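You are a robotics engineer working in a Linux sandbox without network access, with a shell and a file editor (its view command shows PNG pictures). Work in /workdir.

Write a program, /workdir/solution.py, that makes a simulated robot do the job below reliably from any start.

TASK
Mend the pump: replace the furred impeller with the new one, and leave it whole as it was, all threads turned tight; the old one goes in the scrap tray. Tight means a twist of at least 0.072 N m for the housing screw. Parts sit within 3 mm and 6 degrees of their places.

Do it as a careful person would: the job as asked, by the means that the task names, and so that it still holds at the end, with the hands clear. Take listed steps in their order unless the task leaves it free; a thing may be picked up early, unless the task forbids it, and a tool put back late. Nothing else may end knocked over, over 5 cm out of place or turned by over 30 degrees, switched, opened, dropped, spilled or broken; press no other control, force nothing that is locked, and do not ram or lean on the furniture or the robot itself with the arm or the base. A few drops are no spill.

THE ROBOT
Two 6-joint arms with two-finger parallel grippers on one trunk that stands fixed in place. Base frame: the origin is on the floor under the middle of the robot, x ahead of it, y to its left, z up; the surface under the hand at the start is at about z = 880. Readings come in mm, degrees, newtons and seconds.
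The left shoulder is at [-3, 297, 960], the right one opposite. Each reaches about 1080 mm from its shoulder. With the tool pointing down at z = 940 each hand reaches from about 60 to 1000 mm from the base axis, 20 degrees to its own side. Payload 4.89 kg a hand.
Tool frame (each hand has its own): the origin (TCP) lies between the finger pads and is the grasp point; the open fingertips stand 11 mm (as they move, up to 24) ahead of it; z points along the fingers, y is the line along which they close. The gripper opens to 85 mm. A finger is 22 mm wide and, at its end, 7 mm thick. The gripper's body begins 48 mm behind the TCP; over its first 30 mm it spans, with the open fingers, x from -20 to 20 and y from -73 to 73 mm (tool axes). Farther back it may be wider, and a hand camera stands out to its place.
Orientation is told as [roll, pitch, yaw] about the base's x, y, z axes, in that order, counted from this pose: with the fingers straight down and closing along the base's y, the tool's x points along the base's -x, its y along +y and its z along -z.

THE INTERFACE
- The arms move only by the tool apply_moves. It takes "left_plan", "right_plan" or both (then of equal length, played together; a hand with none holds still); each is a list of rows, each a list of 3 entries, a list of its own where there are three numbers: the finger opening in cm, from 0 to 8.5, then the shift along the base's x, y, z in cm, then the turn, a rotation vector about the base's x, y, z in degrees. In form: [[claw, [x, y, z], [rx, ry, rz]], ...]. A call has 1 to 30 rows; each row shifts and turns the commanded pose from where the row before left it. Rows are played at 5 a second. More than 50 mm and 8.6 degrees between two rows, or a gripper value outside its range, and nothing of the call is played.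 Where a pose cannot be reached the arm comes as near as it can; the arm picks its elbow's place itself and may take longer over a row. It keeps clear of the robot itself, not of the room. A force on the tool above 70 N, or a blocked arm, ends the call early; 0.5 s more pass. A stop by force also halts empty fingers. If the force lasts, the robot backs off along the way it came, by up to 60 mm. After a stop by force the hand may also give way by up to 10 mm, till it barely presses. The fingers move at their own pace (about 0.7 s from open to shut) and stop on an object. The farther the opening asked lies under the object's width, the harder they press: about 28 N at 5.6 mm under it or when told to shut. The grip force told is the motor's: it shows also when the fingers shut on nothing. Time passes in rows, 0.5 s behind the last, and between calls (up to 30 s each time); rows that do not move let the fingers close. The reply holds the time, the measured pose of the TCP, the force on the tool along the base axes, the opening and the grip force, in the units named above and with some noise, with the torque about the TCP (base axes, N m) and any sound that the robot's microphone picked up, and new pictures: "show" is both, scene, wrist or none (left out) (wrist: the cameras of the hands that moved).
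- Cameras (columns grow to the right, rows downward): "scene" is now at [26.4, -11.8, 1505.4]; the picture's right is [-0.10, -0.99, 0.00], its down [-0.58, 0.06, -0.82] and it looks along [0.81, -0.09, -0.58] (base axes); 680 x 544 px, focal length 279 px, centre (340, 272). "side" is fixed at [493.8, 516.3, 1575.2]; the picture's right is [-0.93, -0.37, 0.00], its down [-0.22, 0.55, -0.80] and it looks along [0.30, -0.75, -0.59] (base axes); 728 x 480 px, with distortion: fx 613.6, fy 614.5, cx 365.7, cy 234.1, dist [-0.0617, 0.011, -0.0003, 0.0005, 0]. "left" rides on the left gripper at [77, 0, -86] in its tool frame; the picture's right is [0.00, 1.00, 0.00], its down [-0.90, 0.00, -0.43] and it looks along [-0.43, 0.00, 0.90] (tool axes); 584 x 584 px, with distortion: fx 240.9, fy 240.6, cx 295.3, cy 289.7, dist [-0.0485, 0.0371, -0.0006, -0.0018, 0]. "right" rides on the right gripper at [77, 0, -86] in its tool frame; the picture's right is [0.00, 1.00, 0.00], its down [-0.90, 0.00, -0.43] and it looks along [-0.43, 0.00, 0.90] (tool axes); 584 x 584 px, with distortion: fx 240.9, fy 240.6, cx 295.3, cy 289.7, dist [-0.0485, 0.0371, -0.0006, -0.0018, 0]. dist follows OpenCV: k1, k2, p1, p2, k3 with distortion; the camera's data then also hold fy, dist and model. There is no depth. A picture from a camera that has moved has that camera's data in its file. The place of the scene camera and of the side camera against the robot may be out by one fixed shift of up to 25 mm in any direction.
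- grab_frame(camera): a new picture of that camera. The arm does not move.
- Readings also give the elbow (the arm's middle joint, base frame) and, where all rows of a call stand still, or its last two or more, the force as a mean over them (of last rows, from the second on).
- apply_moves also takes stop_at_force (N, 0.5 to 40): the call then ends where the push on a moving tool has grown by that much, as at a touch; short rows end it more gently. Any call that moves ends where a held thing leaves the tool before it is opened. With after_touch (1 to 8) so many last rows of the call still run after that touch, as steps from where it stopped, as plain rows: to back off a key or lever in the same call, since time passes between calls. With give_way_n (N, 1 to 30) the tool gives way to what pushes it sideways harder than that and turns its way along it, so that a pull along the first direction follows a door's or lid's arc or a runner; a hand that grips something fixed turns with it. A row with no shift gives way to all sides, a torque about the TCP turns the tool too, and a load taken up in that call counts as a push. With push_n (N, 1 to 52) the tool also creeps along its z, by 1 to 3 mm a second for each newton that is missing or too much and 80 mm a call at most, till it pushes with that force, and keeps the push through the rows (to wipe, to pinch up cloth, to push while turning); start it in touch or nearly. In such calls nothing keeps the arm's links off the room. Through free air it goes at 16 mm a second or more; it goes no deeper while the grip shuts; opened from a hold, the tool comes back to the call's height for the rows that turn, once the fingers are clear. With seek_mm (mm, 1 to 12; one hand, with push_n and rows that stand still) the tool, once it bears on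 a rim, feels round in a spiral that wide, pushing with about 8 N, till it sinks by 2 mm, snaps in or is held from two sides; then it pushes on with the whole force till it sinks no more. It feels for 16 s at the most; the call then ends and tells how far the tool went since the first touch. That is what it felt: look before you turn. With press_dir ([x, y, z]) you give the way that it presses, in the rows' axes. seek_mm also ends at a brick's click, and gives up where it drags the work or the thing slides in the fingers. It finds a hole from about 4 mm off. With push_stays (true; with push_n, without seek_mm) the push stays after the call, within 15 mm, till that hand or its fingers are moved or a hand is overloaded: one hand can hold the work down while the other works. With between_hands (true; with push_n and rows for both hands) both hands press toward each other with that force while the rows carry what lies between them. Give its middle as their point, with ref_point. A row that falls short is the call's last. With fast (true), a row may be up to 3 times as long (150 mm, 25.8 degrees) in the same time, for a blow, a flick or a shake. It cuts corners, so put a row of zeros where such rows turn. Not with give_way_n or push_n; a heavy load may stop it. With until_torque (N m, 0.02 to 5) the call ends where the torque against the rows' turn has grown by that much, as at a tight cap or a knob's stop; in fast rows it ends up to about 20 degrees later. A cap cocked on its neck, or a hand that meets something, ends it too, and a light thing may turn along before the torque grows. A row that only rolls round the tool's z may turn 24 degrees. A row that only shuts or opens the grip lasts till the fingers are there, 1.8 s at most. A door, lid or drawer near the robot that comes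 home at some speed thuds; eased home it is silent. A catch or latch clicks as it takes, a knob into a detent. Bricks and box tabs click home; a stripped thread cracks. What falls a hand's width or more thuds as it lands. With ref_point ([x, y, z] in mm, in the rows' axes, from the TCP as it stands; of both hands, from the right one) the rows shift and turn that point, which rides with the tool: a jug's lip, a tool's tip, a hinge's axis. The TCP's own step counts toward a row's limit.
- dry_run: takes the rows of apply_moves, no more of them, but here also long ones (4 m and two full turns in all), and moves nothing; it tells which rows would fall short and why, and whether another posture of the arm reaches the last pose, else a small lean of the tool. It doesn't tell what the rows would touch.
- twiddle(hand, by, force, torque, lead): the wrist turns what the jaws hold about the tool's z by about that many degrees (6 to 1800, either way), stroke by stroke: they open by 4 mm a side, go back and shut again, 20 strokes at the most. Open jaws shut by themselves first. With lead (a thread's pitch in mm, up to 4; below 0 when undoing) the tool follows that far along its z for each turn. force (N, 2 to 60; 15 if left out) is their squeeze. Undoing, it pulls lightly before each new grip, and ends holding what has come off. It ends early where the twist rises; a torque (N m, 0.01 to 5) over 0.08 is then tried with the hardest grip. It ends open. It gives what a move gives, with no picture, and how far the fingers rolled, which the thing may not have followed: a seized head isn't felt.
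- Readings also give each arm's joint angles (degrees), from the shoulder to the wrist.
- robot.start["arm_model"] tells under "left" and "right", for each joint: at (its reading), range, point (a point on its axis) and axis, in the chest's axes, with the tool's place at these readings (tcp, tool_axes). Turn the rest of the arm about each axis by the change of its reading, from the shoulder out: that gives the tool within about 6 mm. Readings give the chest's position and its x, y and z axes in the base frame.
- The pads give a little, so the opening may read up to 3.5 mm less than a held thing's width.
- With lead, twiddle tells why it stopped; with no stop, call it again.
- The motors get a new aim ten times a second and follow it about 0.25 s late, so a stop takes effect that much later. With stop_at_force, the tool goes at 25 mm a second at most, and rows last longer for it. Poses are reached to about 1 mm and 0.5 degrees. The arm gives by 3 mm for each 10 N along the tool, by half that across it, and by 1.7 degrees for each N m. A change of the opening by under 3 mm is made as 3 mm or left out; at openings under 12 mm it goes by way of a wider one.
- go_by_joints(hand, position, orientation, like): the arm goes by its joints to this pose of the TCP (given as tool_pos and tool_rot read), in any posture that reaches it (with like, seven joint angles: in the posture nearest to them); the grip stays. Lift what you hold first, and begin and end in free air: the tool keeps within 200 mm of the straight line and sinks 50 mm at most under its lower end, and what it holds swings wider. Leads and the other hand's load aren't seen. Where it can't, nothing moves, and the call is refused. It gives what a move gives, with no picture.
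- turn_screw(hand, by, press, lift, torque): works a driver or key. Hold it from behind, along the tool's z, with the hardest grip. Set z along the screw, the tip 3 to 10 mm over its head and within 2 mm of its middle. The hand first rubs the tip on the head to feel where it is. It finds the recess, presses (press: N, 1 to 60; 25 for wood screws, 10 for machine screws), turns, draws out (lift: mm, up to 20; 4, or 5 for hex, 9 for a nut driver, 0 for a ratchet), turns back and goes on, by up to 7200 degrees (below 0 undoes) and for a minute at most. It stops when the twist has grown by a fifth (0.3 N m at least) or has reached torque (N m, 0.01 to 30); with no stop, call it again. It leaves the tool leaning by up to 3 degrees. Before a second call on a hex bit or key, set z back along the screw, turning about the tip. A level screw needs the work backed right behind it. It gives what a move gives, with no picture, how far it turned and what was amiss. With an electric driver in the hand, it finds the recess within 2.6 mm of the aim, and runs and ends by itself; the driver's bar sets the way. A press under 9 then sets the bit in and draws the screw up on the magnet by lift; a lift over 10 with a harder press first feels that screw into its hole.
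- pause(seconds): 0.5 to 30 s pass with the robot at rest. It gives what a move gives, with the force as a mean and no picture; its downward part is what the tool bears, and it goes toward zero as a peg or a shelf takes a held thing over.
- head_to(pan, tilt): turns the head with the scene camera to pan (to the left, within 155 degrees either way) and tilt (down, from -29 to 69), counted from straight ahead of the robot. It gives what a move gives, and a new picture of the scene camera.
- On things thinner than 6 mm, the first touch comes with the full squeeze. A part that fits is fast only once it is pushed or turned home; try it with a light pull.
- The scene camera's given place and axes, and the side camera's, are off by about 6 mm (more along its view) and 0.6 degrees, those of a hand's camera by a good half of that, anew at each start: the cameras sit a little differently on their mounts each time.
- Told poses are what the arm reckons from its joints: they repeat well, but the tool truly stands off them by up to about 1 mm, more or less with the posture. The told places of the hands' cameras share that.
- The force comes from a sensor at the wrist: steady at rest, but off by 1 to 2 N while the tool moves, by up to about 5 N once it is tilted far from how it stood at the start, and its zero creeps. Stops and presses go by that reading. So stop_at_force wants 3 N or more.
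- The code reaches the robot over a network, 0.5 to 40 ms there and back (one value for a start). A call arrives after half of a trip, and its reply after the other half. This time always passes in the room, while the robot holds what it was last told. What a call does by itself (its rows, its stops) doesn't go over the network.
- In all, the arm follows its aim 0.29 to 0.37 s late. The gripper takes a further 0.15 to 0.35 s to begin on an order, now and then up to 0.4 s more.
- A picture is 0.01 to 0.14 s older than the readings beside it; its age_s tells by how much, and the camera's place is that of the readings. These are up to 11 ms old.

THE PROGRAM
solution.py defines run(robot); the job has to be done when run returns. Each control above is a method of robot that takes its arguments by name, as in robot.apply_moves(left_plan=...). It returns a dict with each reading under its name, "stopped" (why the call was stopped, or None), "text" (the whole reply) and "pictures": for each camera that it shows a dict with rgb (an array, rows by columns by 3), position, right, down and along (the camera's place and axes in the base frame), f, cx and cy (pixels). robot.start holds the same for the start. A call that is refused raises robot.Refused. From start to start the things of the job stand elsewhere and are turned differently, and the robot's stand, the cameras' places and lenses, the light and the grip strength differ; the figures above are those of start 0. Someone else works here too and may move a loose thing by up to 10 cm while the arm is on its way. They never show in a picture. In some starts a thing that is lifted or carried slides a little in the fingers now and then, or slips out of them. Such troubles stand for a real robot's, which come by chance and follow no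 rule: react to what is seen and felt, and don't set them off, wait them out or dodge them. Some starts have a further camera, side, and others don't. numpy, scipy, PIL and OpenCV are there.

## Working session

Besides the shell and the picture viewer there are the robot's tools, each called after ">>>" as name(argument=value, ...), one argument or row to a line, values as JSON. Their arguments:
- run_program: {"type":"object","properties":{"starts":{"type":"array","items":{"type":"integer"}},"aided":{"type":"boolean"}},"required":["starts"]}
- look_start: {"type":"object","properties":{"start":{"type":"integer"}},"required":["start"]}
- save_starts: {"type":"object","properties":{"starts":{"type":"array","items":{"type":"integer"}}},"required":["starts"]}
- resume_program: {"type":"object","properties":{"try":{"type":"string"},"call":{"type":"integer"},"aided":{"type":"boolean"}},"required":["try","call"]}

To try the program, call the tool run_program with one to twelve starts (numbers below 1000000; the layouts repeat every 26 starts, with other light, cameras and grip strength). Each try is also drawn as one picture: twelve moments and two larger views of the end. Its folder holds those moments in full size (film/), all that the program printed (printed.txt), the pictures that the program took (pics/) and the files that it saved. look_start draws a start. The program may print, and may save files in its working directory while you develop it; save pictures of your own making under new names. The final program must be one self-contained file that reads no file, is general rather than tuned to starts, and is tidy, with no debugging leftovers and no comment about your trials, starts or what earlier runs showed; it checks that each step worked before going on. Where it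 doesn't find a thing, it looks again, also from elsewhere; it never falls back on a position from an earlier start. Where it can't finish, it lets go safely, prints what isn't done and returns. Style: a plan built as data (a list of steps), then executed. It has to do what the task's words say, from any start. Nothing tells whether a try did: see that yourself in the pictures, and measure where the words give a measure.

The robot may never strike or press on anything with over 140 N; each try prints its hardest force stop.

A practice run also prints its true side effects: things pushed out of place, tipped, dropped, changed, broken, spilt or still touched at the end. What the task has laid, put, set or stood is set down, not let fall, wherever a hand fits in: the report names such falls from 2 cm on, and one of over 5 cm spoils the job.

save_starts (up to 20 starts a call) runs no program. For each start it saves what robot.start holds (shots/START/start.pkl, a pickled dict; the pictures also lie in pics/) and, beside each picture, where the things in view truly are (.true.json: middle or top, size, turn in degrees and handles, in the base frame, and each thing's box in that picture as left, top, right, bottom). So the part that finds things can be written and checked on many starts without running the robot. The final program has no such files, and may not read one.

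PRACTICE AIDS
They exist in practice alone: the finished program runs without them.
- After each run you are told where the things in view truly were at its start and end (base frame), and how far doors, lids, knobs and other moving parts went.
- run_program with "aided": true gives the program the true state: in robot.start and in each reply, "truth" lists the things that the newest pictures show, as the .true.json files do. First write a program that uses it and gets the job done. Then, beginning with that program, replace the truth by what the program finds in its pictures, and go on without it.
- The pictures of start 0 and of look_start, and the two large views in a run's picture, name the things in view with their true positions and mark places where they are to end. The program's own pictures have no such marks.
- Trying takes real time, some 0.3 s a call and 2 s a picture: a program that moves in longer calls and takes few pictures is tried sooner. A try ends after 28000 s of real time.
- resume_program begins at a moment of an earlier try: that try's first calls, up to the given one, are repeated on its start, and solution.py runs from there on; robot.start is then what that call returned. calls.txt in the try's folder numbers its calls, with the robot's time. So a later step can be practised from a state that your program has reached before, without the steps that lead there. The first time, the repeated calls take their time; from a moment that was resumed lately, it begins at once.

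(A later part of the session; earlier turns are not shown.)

```bash
cd /workdir && cat src/30_shapes.py src/40_motion.py
```

```text
# ---------------------------------------------------------------------------
# The things of the job. Each frame lies in the middle of the thing's underside
# (the board's: on its top, under the pump), with x away from the pump's outlet.
# ---------------------------------------------------------------------------

PIXEL_OFFSET = 0.5
TABLE_TOP = 880.0
BOARD_MIDDLE, BOARD_HALF, BOARD_THICK = vec(10, 0, 0), (85.0, 280.0), 10.0
PLATE_TOP = 66.0  # the motor's face, over the board
FLANGE_HALF, FLANGE_THICK = (50.0, 56.0), 5.0
BOWL_RADIUS, BOWL_TOP = 39.0, 58.7
INLET_RADIUS, INLET_BORE, INLET_TOP = 16.0, 11.8, 84.1
SCREWS = (vec(0, 48, 0), vec(0, -48, 0))
PINS = (vec(36, 44, 11.1), vec(36, -44, 11.1))
SHAFT_TOP = 21.5
TRAY_HALF, TRAY_FLOOR, TRAY_TOP = (60.0, 47.5), 4.0, 28.0

HOUSING = [(0, BOWL_RADIUS), (BOWL_TOP, BOWL_RADIUS), (BOWL_TOP + 0.1, INLET_RADIUS), (INLET_TOP, INLET_RADIUS)]
STRAINER = [(0, 30), (33, 30), (33.1, 8), (50, 8)]
IMPELLER = [(0, 25), (12, 25), (12.1, 8), (27, 8)]
TRAY = [(0, TRAY_HALF[1]), (TRAY_TOP, TRAY_HALF[1])]
PUMP = [(0, 75), (PLATE_TOP + 5, 75), (PLATE_TOP + BOWL_TOP, 42), (PLATE_TOP + INLET_TOP, 18)]

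# The driver's frame lies in its handle's end, with z toward the tip.
BUTT = [(0, 6), (1, 10), (3, 13.3), (6, 15.4), (16.3, 16.3)]
GRIP = [(16.3, 16.3), (54, 16.1), (66, 14.6), (77.5, 12.4)]
COLLAR = [(77.5, 12.4), (84, 12.1), (93, 13.2), (98, 12.4), (101, 9.4), (102, 5)]
SHAFT = [(102.1, 2.9), (189, 2.9)]
BIT = [(189, 2.8), (200, 2.7), (202.5, 2.0), (204.5, 0.8)]
DRIVER = BUTT + GRIP + COLLAR + SHAFT + BIT
TIP = vec(0, 0, 204.5)


def board_shape(eye):
    outline = rectangle(*BOARD_HALF, 0.0, WARM, gap=6.0)
    outline[:, :3] += BOARD_MIDDLE
    outline[faces_eye(outline, eye), 2] = -BOARD_THICK
    return unhidden(outline, eye, lambda points: within(PUMP, points))


def housing_shape(eye):
    flange = rectangle(*FLANGE_HALF, FLANGE_THICK, LIGHT)
    flange = flange[(flange[:, 0] > -49) | (np.abs(flange[:, 1]) > 18)]
    flange[faces_eye(flange, eye), 2] = 0.3
    samples = np.vstack([flange, circle(BOWL_TOP * Z, BOWL_RADIUS, count=72),
                         flanks(eye, [(FLANGE_THICK + 3, BOWL_RADIUS), (BOWL_TOP - 2, BOWL_RADIUS)], gap=5.0)])
    return np.vstack([unhidden(samples, eye, lambda points: within(HOUSING, points)),
                      circle(INLET_TOP * Z, INLET_BORE, -LIGHT)])


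def driver_shape(eye):
    samples = np.vstack([flanks(eye, BUTT, RED, 1.0), flanks(eye, GRIP, -LIGHT), flanks(eye, COLLAR, RED, 1.0),
                         flanks(eye, SHAFT, ANY, 4.0), flanks(eye, BIT, -LIGHT, 1.0),
                         arc(eye, *GRIP[0], Z, RED), arc(eye, *GRIP[-1], -Z, RED), arc(eye, *BIT[0], -Z, -LIGHT)])
    return unhidden(samples, eye, lambda points: within(DRIVER, points))


def bands_shape(eye):
    """The red edges of the handle, which show against any background."""
    return np.vstack([arc(eye, *GRIP[0], Z, RED), arc(eye, *GRIP[-1], -Z, RED), arc(eye, 97.5, 12.5, Z, RED),
                      flanks(eye, COLLAR[1:3], RED, 1.0)])


def handle_shape(eye):
    samples = driver_shape(eye)
    return samples[samples[:, 2] < SHAFT[0][0]]


def plate_shape(eye):
    outline = rectangle(*FLANGE_HALF, 0.0, BLUE)
    return np.vstack([outline[~faces_eye(outline, eye)]]
                     + [circle(screw, 2.8, -LIGHT, 12) for screw in SCREWS]
                     + [circle(pin, 2.3, LIGHT, 12) for pin in PINS])


def bare_plate_shape(eye):
    return np.vstack([plate_shape(eye), circle(SHAFT_TOP * Z, 3.1, LIGHT, 36)])


def strainer_shape(eye):
    rim = circle(31 * Z, 29.7, BLUE)
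    rim[faces_eye(rim, eye), 2] = 3.0
    samples = np.vstack([rim, circle(30.5 * Z, 26.4, -BLUE), spokes(8, 12, 25, 2.35, 32.6, BLUE),
                         flanks(eye, [(6, 29.7), (30, 29.7)], BLUE), flanks(eye, [(35, 8), (49, 8)], BLUE)])
    return unhidden(samples, eye, lambda points: within([(33, 8.5), (50, 8.5)], points))


def impeller_shape(eye, mix):
    samples = np.vstack([circle(3 * Z, 25.1, mix, 60), spokes(6, 11, 23.5, 1.3, 12, LIGHT)])
    return np.vstack([unhidden(samples, eye, lambda points: within([(0, 8.5), (27, 8.5)], points)),
                      circle(27 * Z, 8.1, LIGHT, 20), circle(27 * Z, 3.0, -LIGHT, 16)])


def tray_shape(eye):
    rim = rectangle(*TRAY_HALF, TRAY_TOP, RED, gap=4.0, corner=10.0)
    rim[faces_eye(rim, eye), 2] = 10.0
    return rim


def fingers_shape(eye):
    """The outline of the wide open fingers' pads, in the tool's frame."""
    rows = []
    for s in (-1, 1):
        rows += [line((8.5, s * 44.5, 11), (8.5, s * 48, 11), X, -LIGHT, 0.4),
                 line((5.5, s * 42.75, 11), (-5, s * 42.75, 11), -s * Y, -LIGHT, 1.0),
                 line((-10.3, s * 42.5, 4), (-10.3, s * 42.5, -23), -X, -LIGHT, 2.0),
                 line((9, s * 50.65, 9), (9, s * 50.65, 3), s * Y, -LIGHT, 1.0)]
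    return np.vstack(rows)


class Thing:
    """Something to look for, which looks the same when turned by its fold."""

    gap, spread = 4.0, vec(10, 10, 1, 0.2, 0.2, 10)
    slide, least_slide = vec(2, 0.5, 2, 0.3, 3, 0.5), 2.0  # how it may move in a grip, and what can be seen of that
    lying, middle = np.eye(3), vec(0, 0, 15)

    def __init__(self, name, shape, profile, fold, juts=()):
        self.name, self.shape, self.profile, self.fold = name, shape, profile, fold
        self.radius, self.height = max(radius for _, radius in profile), profile[-1][0]
        self.pose = None  # where it was last seen
        self.outline = np.vstack([circle(z * Z, radius) for z, radius in profile] + list(juts))[:, :3]

    def turns(self):
        return yaws(7.5, self.fold / 2)

    def fit(self, views, guess, spread):
        """Its pose near a guess, and the share of its edges that were found."""
        pose, share = fit_pose(views, self.shape, guess, spread)
        log('      fit', self.name, pose.p, round(pose.yaw, 1), round(pose.tilt, 1), 'share', share, 'colour', float(self.has_its_colour(views[-1], pose)))  #D
        return pose, share * self.has_its_colour(views[-1], pose)

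    def has_its_colour(self, view, pose):
        return True

    def shape_in_hand(self, view, pose):
        return view.past_grippers(self.shape, pose)

    def detect(self, view, place, span):
        """Its best fit in a picture, within the span round a place."""
        guesses = scan(view, self.shape, Pose(place, self.lying), self.turns(), span, self.gap)[:5]
        return max((self.fit([view], guess, self.spread) for guess in guesses), key=lambda found: found[1])

    def hull(self):
        """Points round it, in the base frame."""
        return self.pose(self.outline)

    def fall(self, pose):
        """Reckon where it is after it has slipped out of a hand at that pose."""
        self.pose = Pose((*(pose(self.middle) - self.lying @ self.middle)[:2], TABLE_TOP + 5), self.lying)


class Part(Thing):
    """A part of the pump, which is gripped from above by its stem."""

    def __init__(self, name, shape, profile, fold, depth, **more):
        super().__init__(name, shape, profile, fold, **more)
        self.depth = depth  # how far it must rise to come free
        self.tips, self.width = profile[-2][0] + 2.5, 2 * profile[-1][1]  # of the fingers on its stem
        self.claw = self.width + 20


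class SmallPart(Part):
    """A light round part, which may lie tilted over an edge."""

    gap, spread = 2.5, vec(10, 10, 1, 10, 10, 10)

    def turns(self):
        tilts = [np.eye(3)] + [turn(matrix @ X * 19) for matrix in yaws(45, 180)]
        return [tilt @ matrix for tilt in tilts for matrix in yaws(15, self.fold / 2)]


class Impeller(SmallPart):
    """The furred impeller is brownish, the new one grey."""

    def __init__(self, name, mix, blueness):
        super().__init__(name, lambda eye: impeller_shape(eye, mix), IMPELLER, 60, 27)
        self.blueness = blueness

    def has_its_colour(self, view, pose):
        red, _, blue = view.colours_of(pose(circle(self.height * Z, 5.5, count=12)[:, :3])).mean(axis=0)
        return self.blueness[0] <= blue / (red + blue) <= self.blueness[1]


class Tray(Thing):
    def __init__(self):
        super().__init__("scrap tray", tray_shape, TRAY, 180, juts=[rectangle(*TRAY_HALF, TRAY_TOP)])

    def has_its_colour(self, view, pose):
        red, green, _ = view.colours_of(pose(rectangle(*np.subtract(TRAY_HALF, 8), TRAY_TOP)[:, :3])).T
        return np.mean(green < 0.6 * red) > 0.6


class Driver(Thing):
    """The screwdriver. After a fall it may lean on something, or stand in a screw."""

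    spread, lying, middle = vec(10, 5, 10, 0.3, 10, 0), turn(X * 93.2), vec(0, 0, 80)
    slide, least_slide = vec(2, 1, 0, 0.5, 2, 0), 0.8
    # By how much the tip points down, and how high the handle's end is over the table.
    attitudes = ((3, 22), (78, 283), (-17, 17), (86, 287), (68, 272), (25, 100), (0, 95), (-38, 17), (48, 170))

    def shape_in_hand(self, view, pose):
        return bands_shape

    def detect(self, view, place, span):
        best, spread = (None, 0.0), self.spread
        for pitch, height in self.attitudes:
            start = Pose((*place[:2], TABLE_TOP + height), turn(X * (90 + pitch)))
            step = 9 / max(0.2, math.cos(math.radians(pitch)))
            for guess in scan(view, handle_shape, start, yaws(step, 180), span, 5.5)[:3]:
                guess = fit_pose([view], handle_shape, guess, spread, (8, 6, 4, 3))[0]
                best = max(best, self.fit([view], guess, spread), key=lambda found: found[1])
            if best[1] > 0.58:
                break
            spread = vec(10, 10, 10, 10, 10, 0)
        return best

    def fall(self, pose):
        super().fall(pose)
        if pose.tilt > 160:
            self.pose = pose
# ---------------------------------------------------------------------------
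# The arms
# ---------------------------------------------------------------------------

OPEN, SHUT = 85.0, 0.0
SWIFT, CARRY, SLOW = 45.0, 30.0, 8.0  # mm a row
STILL = (np.zeros(3), np.zeros(3))
LEAST_ELBOW = 13.0
LEAST_WIDTH = 11.0  # of anything that is held
PADS, FINGERTIPS = 12.0, 23.0  # ahead of the TCP, when nearly shut


def pointing(direction, yaw):
    """Tool axes: turned by yaw while pointing down, then swung to the direction."""
    return swing(-Z, direction) @ turn(Z * yaw) @ DOWN


def leaning(yaw, lean):
    """Tool axes that point down and, by lean, toward yaw; the fingers close level."""
    return turn(Z * yaw) @ turn(-Y * lean) @ DOWN


class Bumped(Trouble):
    """A hand has met something in what was taken for free air."""


class Arm:
    """The arm's joints, to tell beforehand what it reaches."""

    def __init__(self, model, chest):
        self.at = np.array(model["at"], float)
        self.limits = np.array(model["range"], float).T
        self.points = chest(model["point"])
        self.axes = np.array(model["axis"], float) @ chest.R.T
        self.tool = chest @ Pose(model["tcp"], np.array(model["tool_axes"], float).T)

    def solve(self, goal):
        """Joint angles for a pose of the tool, or None."""
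        angles = self.at.copy()
        for _ in range(50):
            link, points, axes = Pose(), [], []
            for point, axis, change in zip(self.points, self.axes, angles - self.at):
                points.append(link(point))
                axes.append(link.R @ axis)
                link = link @ Pose().turned(turn(axis * change), point)
            tool = link @ self.tool
            miss = np.r_[goal.p - tool.p, 300 * np.radians(rotvec(goal.R @ tool.R.T))]
            if norm(miss) < 0.3:
                return angles
            slopes = np.vstack([np.cross(axes, tool.p - points).T, 300 * np.array(axes).T])
            step = np.degrees(slopes.T @ np.linalg.solve(slopes @ slopes.T + 100 * np.eye(6), miss))
            angles += step * min(1.0, 20 / np.abs(step).max())
            angles[6] = wrap(angles[6])
            angles[:6] = np.clip(angles, *self.limits)[:6]
        return None

    def reaches(self, *goals):
        solutions = map(self.solve, goals)
        return all(angles is not None and angles[3] > LEAST_ELBOW for angles in solutions)

    def bearing(self, point):
        """The direction in which the arm reaches out to a point."""
        return heading(point - self.points[0])

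    def drawn_in(self, pose):
        """The pose, shifted toward the shoulder as far as it takes to reach it."""
        inward = -turn(Z * self.bearing(pose.p)) @ X
        for distance in range(0, 400, 5):
            if self.reaches(pose.shifted(distance * inward)):
                return pose.shifted(distance * inward)
        raise Trouble("a place is out of the arm's reach")


def gripper(readings, name):
    """The pose and the opening of a gripper."""
    axes = Rotation.from_euler("xyz", readings[f"{name}_tool_rot"], degrees=True).as_matrix() @ DOWN
    return Pose(readings[f"{name}_tool_pos"], axes), float(readings[f"{name}_opening"])


class Hand:
    """One gripper: what it is told, what it reads and what its camera sees."""

    def __init__(self, robot, name, readings):
        self.robot, self.name, self.readings = robot, name, readings
        chest = Pose(readings["chest position"], np.array(readings["chest axes"], float).T)
        self.arm = Arm(readings["arm_model"][name], chest)
        self.side = 1 if name == "left" else -1
        self.aim = self.pose
        self.claw = min(OPEN, self.opening)
        self.mount = np.zeros(6)  # how its camera sits off the told place
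        self.load = self.held = None  # the thing that it holds, and that thing's pose in the tool's frame
        self.seen = None  # that pose as its own camera sees it

    def read(self, what):
        return np.array(self.readings[f"{self.name}_{what}"], float)

    @property
    def pose(self):
        return gripper(self.readings, self.name)[0]

    @property
    def opening(self):
        return gripper(self.readings, self.name)[1]

    @property
    def force(self):
        return self.read("wrist_force")

    @property
    def twist(self):
        """The torque against a roll about the tool's z axis."""
        return float(-self.read("wrist_torque") @ self.pose.R[:, 2])

    @property
    def wrist(self):
        return float(self.read("joint angles")[6])

    def yaw_of(self, pose):
        """The pose's yaw, counted so that the wrist gets there without passing its end."""
        bearing = self.arm.bearing(pose.p)
        return bearing + wrap(heading(-(swing(pose.R[:, 2], -Z) @ pose.R)[:, 0]) - bearing)

    def steps_to(self, start, goal, pace):
        """Rows (shift, turn) of a straight way."""
        yaws = self.yaw_of(start), self.yaw_of(goal)
        angle = math.hypot(angle_between(start.R[:, 2], goal.R[:, 2]), yaws[1] - yaws[0])
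        count = max(1, math.ceil(norm(goal.p - start.p) / pace), math.ceil(angle / min(8.0, pace / 3)))
        while True:
            axes = [pointing(start.R[:, 2] * (1 - t) + goal.R[:, 2] * t, yaws[0] * (1 - t) + yaws[1] * t)
                    for t in np.linspace(0, 1, count + 1)]
            turns = [rotvec(b @ a.T) for a, b in zip(axes, axes[1:])]
            if max(map(norm, turns)) < 8.5:
                return [((goal.p - start.p) / count, by) for by in turns]
            count += 1

    def plan(self, steps):
        return [[self.claw / 10, [float(v) for v in shift / 10], [float(v) for v in by]] for shift, by in steps]

    def follow(self, steps):
        for shift, by in steps:
            self.aim = Pose(self.aim.p + shift, turn(by) @ self.aim.R)

    def check_load(self, gone=False):
        if self.load and (gone or self.opening < LEAST_WIDTH):
            lost, self.load = self.load, None
            lost.fall(self.pose @ self.held)
            raise Trouble(f"the {lost.name} has slipped out of the {self.name} hand")

    def play(self, steps, **options):
        """Play rows; gives why they were stopped, or None."""
        self.check_load()
        for first in range(0, len(steps), 30):
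            part = steps[first:first + 30]
            last = first + 30 >= len(steps)
            extra = {key: value for key, value in options.items() if last or key != "show"}
            self.readings.update(self.robot.apply_moves(**{f"{self.name}_plan": self.plan(part)}, **extra))
            self.follow(part)
            if self.readings["stopped"]:
                self.aim = self.pose
                log('   STOP', self.name, self.readings['t'], self.readings['stopped'][:150])  #D
            self.check_load("left the tool" in str(self.readings["stopped"]))
            if self.readings["stopped"]:
                return self.readings["stopped"]
        return None

    def way(self, goals, pace):
        starts = (self.aim,) + tuple(goals)
        return [step for start, goal in zip(starts, goals) for step in self.steps_to(start, goal, pace)]

    def move(self, *goals, pace=SWIFT, claw=None, rest=0, **options):
        """Go through the poses in free air."""
        self.claw = self.claw if claw is None else claw
        stopped = self.play(self.way(goals, pace) + [STILL] * rest, **options)
        if stopped:
            raise Bumped(f"the {self.name} hand was stopped on its way: {stopped}")
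        if norm(self.pose.p - self.aim.p) > 6:
            self.aim = self.pose
            raise Trouble(f"the {self.name} hand fell short of its goal")

    def settle(self, goal, pace=CARRY):
        """Go to a pose and take out what the arm is left off it."""
        self.move(goal, pace=pace, rest=2)
        for _ in range(2):
            if norm(self.pose.p - goal.p) < 0.4 and norm(rotvec(self.pose.R @ goal.R.T)) < 0.15:
                break
            self.aim = self.pose
            self.move(goal, rest=2)
        self.aim = self.pose

    def feel(self, shift, force=5.0, pace=4.0):
        """Move till the tool meets something; tells whether it did."""
        start = self.aim
        if not self.play(self.way([start.shifted(shift)], pace), stop_at_force=force):
            return False
        self.aim = start.shifted(unit(shift) * ((self.pose.p - start.p) @ unit(shift)))
        return True

    def about(self, point, steps, **options):
        """Play rows that shift and turn a point that is fixed in the tool's frame."""
        goal = self.aim(point) + sum(shift for shift, _ in steps)
        stopped = self.play(steps, ref_point=[float(v) for v in self.aim.R @ point], **options)
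        if not stopped:
            self.aim = self.aim.shifted(goal - self.aim(point))
        return stopped

    def take_up(self, thing, pose):
        self.load = thing
        self.held = self.seen = self.pose.inverse() @ pose

    def grip(self, width):
        """Shut the fingers on something about that wide."""
        self.claw = SHUT
        self.play([STILL])
        self.play([STILL])
        st(self, 'grip')  #D
        if abs(self.opening - width) > 4.0:
            raise Trouble(f"the {self.name} hand has not got hold")

    def release(self, claw):
        self.load, self.claw = None, claw
        self.play([STILL])
        if self.opening < claw - 6:
            self.play([STILL] * 3)

    def look(self, *goals, pace=SWIFT, claw=None):
        """Go through the poses, come to rest and take a picture."""
        self.move(*goals, pace=pace, claw=claw, rest=2 if goals else 1, show="wrist")
        return self.view()

    def view(self):
        save(self)  #D
        return View(self.readings["pictures"][self.name], self.pose.p, self.mount,
                    [gripper(self.readings, name) for name in ("left", "right")])

    def sight_load(self, view):
        """The load's pose in the tool's frame as the hand's own camera shows it, and the share of its edges found."""
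        pads = Pose(Z * PADS)
        start = view.pose.inverse() @ self.pose

        def held(x):
            return pads.nudged(x) @ pads.inverse() @ self.seen

        shape = self.load.shape_in_hand(view, self.pose @ self.seen)
        x, (share,) = fit([(view, shape, lambda x: start @ held(x))], self.load.slide, (8, 6, 4, 3, 2, 1.5))
        return held(x), share

    def follow_load(self, view):
        """Take note if a picture shows that the load has slid in the fingers."""
        seen, share = self.sight_load(view)
        ends = np.array([(0, 0, 0), (0, 0, self.load.height)])
        jump = max(map(norm, seen(ends) - self.seen(ends)))
        log('      in hand', self.load.name, 'jump', jump, seen(ends)[1] - self.seen(ends)[1], 'pad', seen(Z * 61)[0], share)  #D
        if share < 0.4 * SEEN:
            raise Trouble(f"the {self.load.name} has moved in the fingers")
        if jump > self.load.least_slide:
            self.held, self.seen = seen @ self.seen.inverse() @ self.held, seen


def backed(pose, distance):
    return pose.shifted(-distance * pose.R[:, 2])


def sighting(target, distance, axes, pixel_down=-0.15):
    """The tool's pose from which its camera sees the target a little over the picture's middle."""
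    way = axes @ CAMERA.R @ unit(vec(0, pixel_down, 1))
    return Pose(target - distance * way - axes @ CAMERA.p, axes)
```

```bash
cd /workdir && cat src/50_bench.py src/70_job.py src/80_run.py
```

```text
# ---------------------------------------------------------------------------
# The bench: where things are, and ways between them
# ---------------------------------------------------------------------------

HEADROOM = 14.0
MARGINS = (8.0, 4.0, 0.0)  # round the hand: the widest that can be had is kept
FENCE = 150.0  # the hands keep before this line behind the pump, unless a thing has fallen there
# Looks for a thing: how far round its last place to search, from how far, at what yaw, and how far aside.
SEARCHES = ((110, 230, 45, 0), (110, 230, -45, 0), (260, 400, 0, 0), (110, 230, 0, 0), (260, 400, 50, 0),
            (260, 400, -50, 0), (260, 400, 0, 250), (260, 400, 0, -250))


def fits_in(tool, width, claw, obstacles, margin):
    """Whether a hand at that pose keeps clear of the obstacles as it shuts from claw to width."""
    points = tool.inverse()(obstacles)
    near_camera = np.linalg.norm(points - CAMERA.p, axis=-1) < 26 + margin
    return not (in_gripper(points, claw, margin) | in_gripper(points, width, margin) | near_camera).any()


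class Bench:
    """The main hand does the work; the helper passes the screwdriver and holds it meanwhile."""

    def __init__(self, robot):
        self.robot = robot
        self.readings = dict(robot.start)
        self.left, self.right = (Hand(robot, name, self.readings) for name in ("left", "right"))
        self.main, self.helper = self.right, self.left
        self.board = self.pump = None
        self.overview = []  # pictures of the whole board
        self.headroom = HEADROOM
        self.housing = Part("housing", housing_shape, HOUSING, 360, 57,
                            juts=[rectangle(*FLANGE_HALF, 14.0), line((-68, 0, 35), (-39, 0, 35), Z)])
        self.strainer = SmallPart("strainer", strainer_shape, STRAINER, 45, 27)
        self.old = Impeller("furred impeller", ANY, (0.0, 0.41))
        self.new = Impeller("new impeller", LIGHT, (0.41, 0.6))
        self.tray = Tray()
        self.driver = Driver("screwdriver", driver_shape, DRIVER, 360)

    def other(self, hand):
        return self.left if hand is self.right else self.right

    def standing(self):
        things = (self.housing, self.strainer, self.old, self.new, self.tray, self.driver)
        return [thing for thing in things if thing.pose and thing not in (self.left.load, self.right.load)]

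    def obstacles(self, but):
        """Points on the motor, on the things that stand about, and on the fence."""
        motor = [rectangle(*FLANGE_HALF, z, gap=6.0)[:, :3] for z in (0, -15, -30, -45)] + [np.array(PINS)]
        behind = max(FENCE, self.board.inverse()(but.hull())[:, 0].max() + 40)
        fence = [line((behind + z / 4, -300, z), (behind + z / 4, 300, z), X, gap=15.0)[:, :3] for z in range(0, 200, 20)]
        points = [self.pump(np.vstack(motor)), self.board(np.vstack(fence))]
        points += [thing.hull() for thing in self.standing()
                   if thing is not but and (but is self.driver or norm((thing.pose.p - self.pump.p)[:2]) > 10)]
        return np.vstack(points)

    def clear_height(self, hand):
        """The height of the TCP at which the hand and the part in it pass over everything."""
        tops = [thing.hull()[:, 2].max() for thing in self.standing()]
        top = max(tops + [self.board.p[2] + PLATE_TOP + SHAFT_TOP])
        return top + self.headroom + FINGERTIPS + (hand.load.tips + 2 if isinstance(hand.load, Part) else 0)

    def way_over(self, hand, goal):
        """Poses that lead the hand up, across and down to a goal."""
        height = self.clear_height(hand)
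        return [hand.arm.drawn_in(pose.shifted(Z * (height - pose.p[2])))
                for pose in (hand.aim, goal) if pose.p[2] < height - 1] + [goal]

    def park(self, hand):
        place = Pose((610, 370 * hand.side, 1170), DOWN)
        if norm(hand.aim.p - place.p) > 3:
            hand.move(*self.way_over(hand, place) if self.board else [place], pace=CARRY if hand.load else SWIFT)

    def look_at(self, hand, target, distance, yaw):
        """A picture from above; yaw counts from the direction in which the arm reaches out."""
        lean = 30 if target[2] > self.pump.p[2] + INLET_TOP else 0
        pose = sighting(target, distance, leaning(hand.arm.bearing(target) + yaw, lean))
        pose.p[2] = max(pose.p[2], self.clear_height(hand))
        return hand.look(*self.way_over(hand, hand.arm.drawn_in(pose)), claw=None if hand.load else OPEN)

    def find_board(self):
        """Find the board roughly with the head's camera, and choose the main hand."""
        self.park(self.left)
        self.park(self.right)
        for pan, tilt in ((0, 40), (30, 40), (-30, 40), (0, 55), (0, 28)):
            view = View(self.robot.head_to(pan=pan, tilt=tilt)["pictures"]["scene"])
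            ahead = view.pose.R[:, 2]
            middle = view.pose.p + ahead * (TABLE_TOP + BOARD_THICK - view.pose.p[2]) / ahead[2]
            guess = scan(view, board_shape, Pose(middle), yaws(4, 44), 400, 10.0)[0]
            board, share = fit_pose([view], board_shape, guess, vec(20, 20, 20, 1, 1, 5))
            log('board', board.p, board.yaw, share)  #D
            if share > 0.6:
                self.board = upright((*board.p[:2], middle[2]), board.yaw)
                self.housing.pose = self.pump = self.board.shifted(Z * PLATE_TOP)
                self.main, self.helper = (self.right, self.left) if board.p[1] < 5 else (self.left, self.right)
                return
        raise Trouble("the pump's board is not in sight")

    def calibrate(self, hand):
        """Find how the hand's camera sits, from its own fingers, the board and the housing."""
        self.park(self.other(hand))
        hand.mount = np.zeros(6)
        views = [self.look_at(hand, self.board(Z * 60), 340, 0)]
        guess = scan(views[0], board_shape, self.board, yaws(1.5, 7), 80, 4.0)[0]
        views += [self.look_at(hand, guess(Z * 60), 260, yaw * hand.side) for yaw in (-60, 60)]
        terms = []
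        for view in views:
            def board_seen(x, view=view):
                return view.told.nudged(x[:6]).inverse() @ guess.nudged(x[6:12])
            terms += [(view, board_shape, board_seen),
                      (view, housing_shape, lambda x, seen=board_seen: seen(x) @ Pose(Z * PLATE_TOP).nudged(x[12:])),
                      (view, fingers_shape, lambda x: CAMERA.nudged(x[:6]).inverse())]
        x, shares = fit(terms, [4, 4, 4, 0.4, 0.4, 0.4, 10, 10, 10, 0.1, 0.1, 5, 2, 2, 0, 0, 0, 2],
                        (16, 12, 9, 7, 5, 4, 3, 2, 1.5, 1.5))
        log('calib', hand.name, guess.p - self.board.p, x, np.array(shares))  #D
        board = guess.nudged(x[6:12])
        self.board = upright(board.p, board.yaw)
        if np.reshape(shares, (3, 3)).mean(axis=0).min() < SEEN:
            raise Trouble(f"the {hand.name} camera does not see the pump on its board")
        hand.mount = x[:6]
        self.housing.pose = self.pump = self.board @ Pose(Z * PLATE_TOP).nudged(x[12:])
        self.overview = views
        for view in views:
            view.pose = view.told.nudged(hand.mount)

    def note_places(self):
        """Find the loose things in the pictures of the whole board; a closer look follows before each is used."""
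        self.strainer.pose = self.old.pose = self.pump
        for thing, side in ((self.new, -1), (self.driver, -1), (self.tray, 1)):
            place = self.board(vec(-10, 150 * side, 0))
            pose, share = max((thing.detect(view, place, 130) for view in self.overview), key=lambda found: found[1])
            thing.pose = pose if share >= SEEN else Pose(place, thing.lying)
            log('noted', thing.name, pose.p - self.board.p, pose.yaw, share)  #D

    def locate(self, thing, hand):
        """Find a thing, first where it was and then farther afield; gives a picture with it near the middle."""
        for span, distance, yaw, aside in SEARCHES:
            for _ in range(2):
                place, target = thing.pose.p, thing.pose(thing.middle)
                if span > 200:
                    place = target = self.board(vec(-50, target[1] - self.board.p[1] + aside, -BOARD_THICK / 2))
                view = self.look_at(hand, target, distance, yaw * -hand.side)
                pose, share = thing.fit([view], thing.pose, thing.spread)
                if share < 0.65:
                    pose, share = thing.detect(view, place, span)
                if share < SEEN and isinstance(thing, Part):
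                    pose, share = thing.detect(view, self.pump.p, 50)
                if share < SEEN:
                    break
                thing.pose = pose
                if distance < 300 and norm(pose(thing.middle) - target) < 30:
                    return view
                span, distance = SEARCHES[0][:2]
        raise Trouble(f"the {thing.name} is not to be found")

    def confirm(self, thing, views):
        """Fix a thing's pose from pictures taken from different sides."""
        pose, share = thing.fit(views, thing.pose, np.where(thing.spread > 0, 6.0, 0))
        if share < 0.8 * SEEN:
            raise Trouble(f"the {thing.name} is no longer where it was seen")
        floors = self.board.p[2] + vec(-BOARD_THICK, 0, PLATE_TOP)
        floor = floors[np.argmin(np.abs(floors - pose.p[2]))]
        if pose.tilt < 3 and abs(floor - pose.p[2]) < 2:
            pose, _ = thing.fit(views, upright((*pose.p[:2], floor), pose.yaw), LEVEL)
        thing.pose = pose

    def free_place(self, part):
        """A bare spot for a part on the table before the board."""
        hand, front = self.main, BOARD_MIDDLE[0] - BOARD_HALF[0]
        half = np.array(FLANGE_HALF if part is self.housing else (part.radius + 8,) * 2) + 5
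        wanted = vec(front - half[0] - 10, 0 if part is self.housing else 130, -BOARD_THICK)
        grid = np.stack(np.broadcast_arrays(np.arange(front - 200, front, 2.0)[:, None],
                                            np.arange(-270, 270, 2.0)[None, :], -BOARD_THICK), -1)
        target = self.board(wanted)
        for yaw in (0, 30, -30):
            view = self.look_at(hand, target, 380, self.board.yaw - hand.arm.bearing(target) + yaw)
            pixels = view.pixels(self.board(grid))
            picture = np.log(np.maximum(view.colours(pixels), 0) + 20)
            rough = cv2.morphologyEx(picture, cv2.MORPH_GRADIENT, np.ones((3, 3))).max(axis=2) > 0.16
            off = picture - np.median(picture[-40:].reshape(-1, 3), axis=0)
            bare = ~rough & (np.abs(off.mean(axis=2)) < 0.6) & (np.ptp(off, axis=2) < 0.2) & view.inside(pixels)
            room = cv2.erode(bare.astype(np.uint8), np.ones(np.ceil(half).astype(int)), borderValue=0) > 0
            cv2.imwrite(f'free{_n[0]}.png', np.vstack([view.colours(pixels)[..., ::-1], np.dstack([bare * 255, room * 255, rough * 255])]))  #D
            spots = grid[room]
            if len(spots):
                spot = spots[np.argmin(np.linalg.norm(spots - wanted, axis=1))]
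                log('place', part.name, spot)  #D
                return upright(self.board(spot), self.pump.yaw)
        raise Trouble(f"there is no free place for the {part.name}")


# ---------------------------------------------------------------------------
# The parts, and the job as a whole
# ---------------------------------------------------------------------------

ATTEMPTS = 5


class StillScrewed(Trouble):
    """The housing does not come off."""


class Job(Screwing):
    def can_work(self, tool, part, obstacles, margin):
        """Whether the hand fits in at that pose, and the arm reaches it and can lift the part free."""
        return fits_in(tool, part.width, part.claw, obstacles, margin) \
            and self.main.arm.reaches(tool, tool.shifted(Z * (part.depth + 8)))

    def setting(self, part, held, goal, margins=MARGINS):
        """The goal, turned by the part's fold so that the hand can set it there as it holds it; or None."""
        obstacles, bearing = self.obstacles(part), self.main.arm.bearing(goal.p)
        goals = [goal.nudged(vec(0, 0, 0, 0, 0, angle)) for angle in np.arange(0, 360, part.fold)]
        offsets = [abs(self.main.yaw_of(each @ held.inverse()) - bearing) for each in goals]
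        for margin, (offset, each) in product(margins, sorted(zip(offsets, goals), key=lambda pair: pair[0])):
            if offset < 130 and self.can_work(each @ held.inverse(), part, obstacles, margin):
                return each
        return None

    def choose_grip(self, part, goal):
        """The part's pose in the tool's frame for a grip that works both where it stands and at the goal."""
        obstacles, bearing = self.obstacles(part), self.main.arm.bearing(part.pose.p)
        options = sorted(product(range(0, 31, 5), range(-120, 121, 20)), key=lambda both: both[0] + abs(both[1]) / 8)
        for margin, (lean, yaw) in product(MARGINS, options):
            axes = swing(Z, part.pose.R[:, 2]) @ leaning(bearing + yaw, lean)
            tool = backed(Pose(part.pose(Z * (part.tips + 11 * math.sin(math.radians(lean)))), axes), FINGERTIPS)
            held = tool.inverse() @ part.pose
            if self.can_work(tool, part, obstacles, margin) and self.setting(part, held, goal, [margin]):
                log('grip for', part.name, lean, yaw, margin)  #D
                return held
        raise Trouble(f"the hand cannot get at the {part.name}")

    def take(self, part, goal):
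        """Grip a part and lift it free."""
        hand = self.main
        if hand.load is part:
            return
        far = self.locate(part, hand)
        held = self.choose_grip(part, goal)
        over = hand.arm.drawn_in((part.pose @ held.inverse()).shifted(part.pose.R[:, 2] * 40))
        self.confirm(part, [far, hand.look(*self.way_over(hand, over), claw=part.claw)])
        tr(self.readings, part.name)  #D
        down = -part.pose.R[:, 2] * (part.height - part.tips + 6)
        hand.settle((part.pose @ held.inverse()).shifted(-down), pace=15)
        goal_height = hand.aim.p[2] + down[2]
        if hand.feel(down, 6) and hand.pose.p[2] > goal_height + 4:
            raise Trouble(f"the fingers met something on their way to the {part.name}")
        hand.grip(part.width)
        hand.take_up(part, part.pose)
        hand.held.p[1] -= hand.held(Z * (part.tips + 5))[1]
        hand.seen, _ = hand.sight_load(hand.look())
        start = hand.aim
        for force in (4.5, 6.0):
            if not hand.feel(start.p + Z * (part.depth + 8) - hand.aim.p, force, 3.0):
                return
        hand.move(start, pace=SLOW)
        hand.release(part.claw)
        raise (StillScrewed if part is self.housing else Trouble)(f"the {part.name} does not come free")

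    def hover(self, goal):
        """Carry the held part over its goal, and see how it now sits in the fingers; gives the picture."""
        hand, part = self.main, self.main.load
        goal = self.setting(part, hand.held, goal)
        if not goal:
            raise Trouble(f"the {part.name} cannot be set down as it is held")
        view = hand.look(*self.way_over(hand, (goal @ hand.held.inverse()).shifted(Z * (part.depth + 8))), pace=20)
        hand.follow_load(view)
        tr(self.readings, part.name); log('      reckoned', (hand.pose @ hand.held).p)  #D
        return view

    def put(self, goal, seat=False):
        """Lower the hovering part till it stands, and let go. On a seat it is felt in if need be."""
        hand, part = self.main, self.main.load
        goal = goal.nudged(vec(0, 0, 0, 0, 0, part.fold * round(((hand.pose @ hand.held).yaw - goal.yaw) / part.fold)))

        def left_to_go():
            return (hand.pose @ hand.held).p[2] - goal.p[2]

        hand.settle((goal @ hand.held.inverse()).shifted(Z * (part.depth + 5)), pace=SLOW)
        met = hand.feel(-Z * (part.depth + 12), 4, 2.5)
        st(hand, 'put'); log('      left', (hand.pose @ hand.held).p - goal.p)  #D
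        for _ in range(2):
            if seat and left_to_go() > 2:
                hand.play([STILL] * 2, push_n=9, seek_mm=4, press_dir=[0, 0, -1])
                hand.aim = hand.pose
                if part is not self.housing:
                    hand.move(Pose((hand.pose @ hand.held).p, goal.R) @ hand.held.inverse(), pace=SLOW)
                st(hand, 'seek'); extra(self.readings); log('      left', (hand.pose @ hand.held).p - goal.p)  #D
        if not met or left_to_go() > (3 if seat else 8):
            raise Trouble(f"the {part.name} does not go down to its place")
        part.pose = hand.pose @ hand.held
        hand.release(part.claw)
        hand.move(hand.aim.shifted(Z * (part.height - part.tips + 10)), pace=SLOW)

    def set_aside(self, part):
        self.stow_driver()
        place = self.free_place(part)
        self.take(part, place)
        self.hover(place)
        self.put(place)
        self.locate(part, self.main)
        if part.pose.p[2] > self.board.p[2] + 10:
            raise Trouble(f"the {part.name} does not stand on the table")

    def tray_floor(self):
        return self.tray.pose.shifted(Z * TRAY_FLOOR)

    def scrap_old(self):
        self.stow_driver()
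        self.locate(self.tray, self.main)
        self.take(self.old, self.tray_floor())
        pose, share = self.tray.fit([self.hover(self.tray_floor())], self.tray.pose, LEVEL)
        if share < 0.7 * SEEN or norm(pose.p - self.tray.pose.p) > 8:
            raise Trouble("the scrap tray is no longer where it was seen")
        self.put(self.tray_floor())
        self.check_scrap()

    def check_scrap(self):
        view = self.locate(self.old, self.main)
        self.tray.pose, share = self.tray.fit([view], self.tray.pose, LEVEL)
        if share < 0.7 * SEEN:
            self.locate(self.tray, self.main)
        x, y, z = np.abs(self.tray.pose.inverse()(self.old.pose.p))
        if x > TRAY_HALF[0] - 20 or y > TRAY_HALF[1] - 20 or z > 12:
            raise Trouble("the furred impeller does not lie in the scrap tray")

    def inspect(self, plate):
        """Two pictures of the pump. Where the motor's face shows, its pose is taken from them."""
        hand = self.main
        views = [self.look_at(hand, self.pump(Z * 20), 160, yaw) for yaw in (-55, 55)]
        if plate:
            pump, share = fit_pose(views, plate, self.pump, vec(3, 3, 0, 0, 0, 2))
            log('plate', pump.p, pump.yaw, share); tr(self.readings, 'motor')  #D
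            if share < 0.7 * SEEN:
                raise Trouble("the motor's face is not to be made out")
            self.pump = pump
        return views

    def mount(self, part):
        """Set a part on the motor and check that it sits."""
        self.stow_driver()
        if part is self.new and self.main.load is not part and norm(part.pose.p - self.pump.p) > 40:
            self.inspect(bare_plate_shape)
        self.take(part, self.pump)
        self.hover(self.pump)
        self.put(self.pump, seat=True)
        views = self.inspect(None if part is self.housing else plate_shape)
        pose, share = part.fit(views, part.pose, vec(3, 3, 3, 3, 3, 3))
        off = self.pump.inverse() @ pose
        log('SEAT', part.name, off.p, off.yaw, off.tilt, share); tr(self.readings, part.name)  #D
        if share < 0.8 * SEEN or norm(off.p[:2]) > 2.5 or off.p[2] > 1.8 or off.tilt > 3 or abs(wrap(off.yaw, part.fold)) > 5:
            raise Trouble(f"the {part.name} does not sit right")
        part.pose = pose
        if part is self.housing:
            self.pump = upright((*pose.p[:2], self.pump.p[2]), pose.yaw)

    def clear_hands(self):
        self.park(self.left)
        self.park(self.right)

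    def recover(self):
        """Bring both hands into free air, with what they safely hold."""
        self.grip_in_doubt = True
        for hand in (self.left, self.right):
            hand.aim = hand.pose
            if isinstance(hand.load, Part):
                rise = min(hand.load.depth + 8, self.clear_height(hand) - hand.aim.p[2])
                hand.move(hand.arm.drawn_in(hand.aim.shifted(Z * max(rise, 0))), pace=5)
            elif not hand.load and hand.claw < OPEN:
                if hand.opening > 3:
                    hand.release(min(OPEN, max(hand.claw, hand.opening + 20)))
                hand.move(hand.arm.drawn_in(backed(hand.aim, 75)), pace=SLOW)
                hand.release(OPEN)

    def set_down(self):
        """Stand the held part on the table, to be gripped anew or to be left there."""
        if isinstance(self.main.load, Part):
            hand, part = self.main, self.main.load
            place = self.free_place(part)
            place = self.setting(part, hand.held, place) or place
            hand.move(*self.way_over(hand, (place @ hand.held.inverse()).shifted(Z * (part.depth + 8))), pace=20)
            self.put(place)

    def plan(self):
        return [
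            ("find the pump", self.find_board),
            ("calibrate the helper's camera", lambda: self.calibrate(self.helper)),
            ("calibrate the main hand's camera", lambda: self.calibrate(self.main)),
            ("note the places", self.note_places),
            ("undo the first screw", lambda: self.undo(self.helper.side)),
            ("undo the second screw", lambda: self.undo(self.main.side)),
            ("take off the housing", lambda: self.set_aside(self.housing)),
            ("take off the strainer", lambda: self.set_aside(self.strainer)),
            ("put the furred impeller in the scrap tray", self.scrap_old),
            ("fit the new impeller", lambda: self.mount(self.new)),
            ("fit the strainer", lambda: self.mount(self.strainer)),
            ("fit the housing", lambda: self.mount(self.housing)),
            ("tighten the first screw", lambda: self.tighten(self.helper.side)),
            ("tighten the second screw", lambda: self.tighten(self.main.side)),
            ("put the screwdriver back", self.return_driver),
            ("clear the hands", self.clear_hands),
        ]


def attempt(robot, action):
    """Run an action; gives what went wrong, or None."""
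    try:
        action()
    except (Trouble, robot.Refused) as trouble:
        return trouble
    return None


def execute(robot, job, index=0):
    plan = job.plan()
    names = [name for name, _ in plan]
    failures = dict.fromkeys(names, 0)
    while index < len(plan):
        name, action = plan[index]
        log('STEP', name, 't', job.readings['t']); dump(job, f'step{index}')  #D
        trouble = attempt(robot, action)
        if not trouble:
            index, job.headroom = index + 1, HEADROOM
            continue
        print(f"Trying to {name}: {trouble}.")
        log('TROUBLE', trouble, 't', job.readings['t']); tr(robot.grab_frame(camera='scene'), '')  #D
        failures[name] += 1
        job.headroom += 60 * isinstance(trouble, Bumped)
        attempt(robot, job.recover)
        if failures[name] >= ATTEMPTS:
            for step in [job.set_down] + [job.return_driver] * bool(job.holder) + [job.clear_hands]:
                attempt(robot, step)
            print("Not done: " + "; ".join(names[index:]) + ".")
            return
        if failures[name] >= 2:
            attempt(robot, job.set_down)
        if isinstance(trouble, StillScrewed):
            index = names.index("undo the first screw")
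    print("Done: the pump has its new impeller and both screws are tight.")


def run(robot):
    execute(robot, Job(robot))
```

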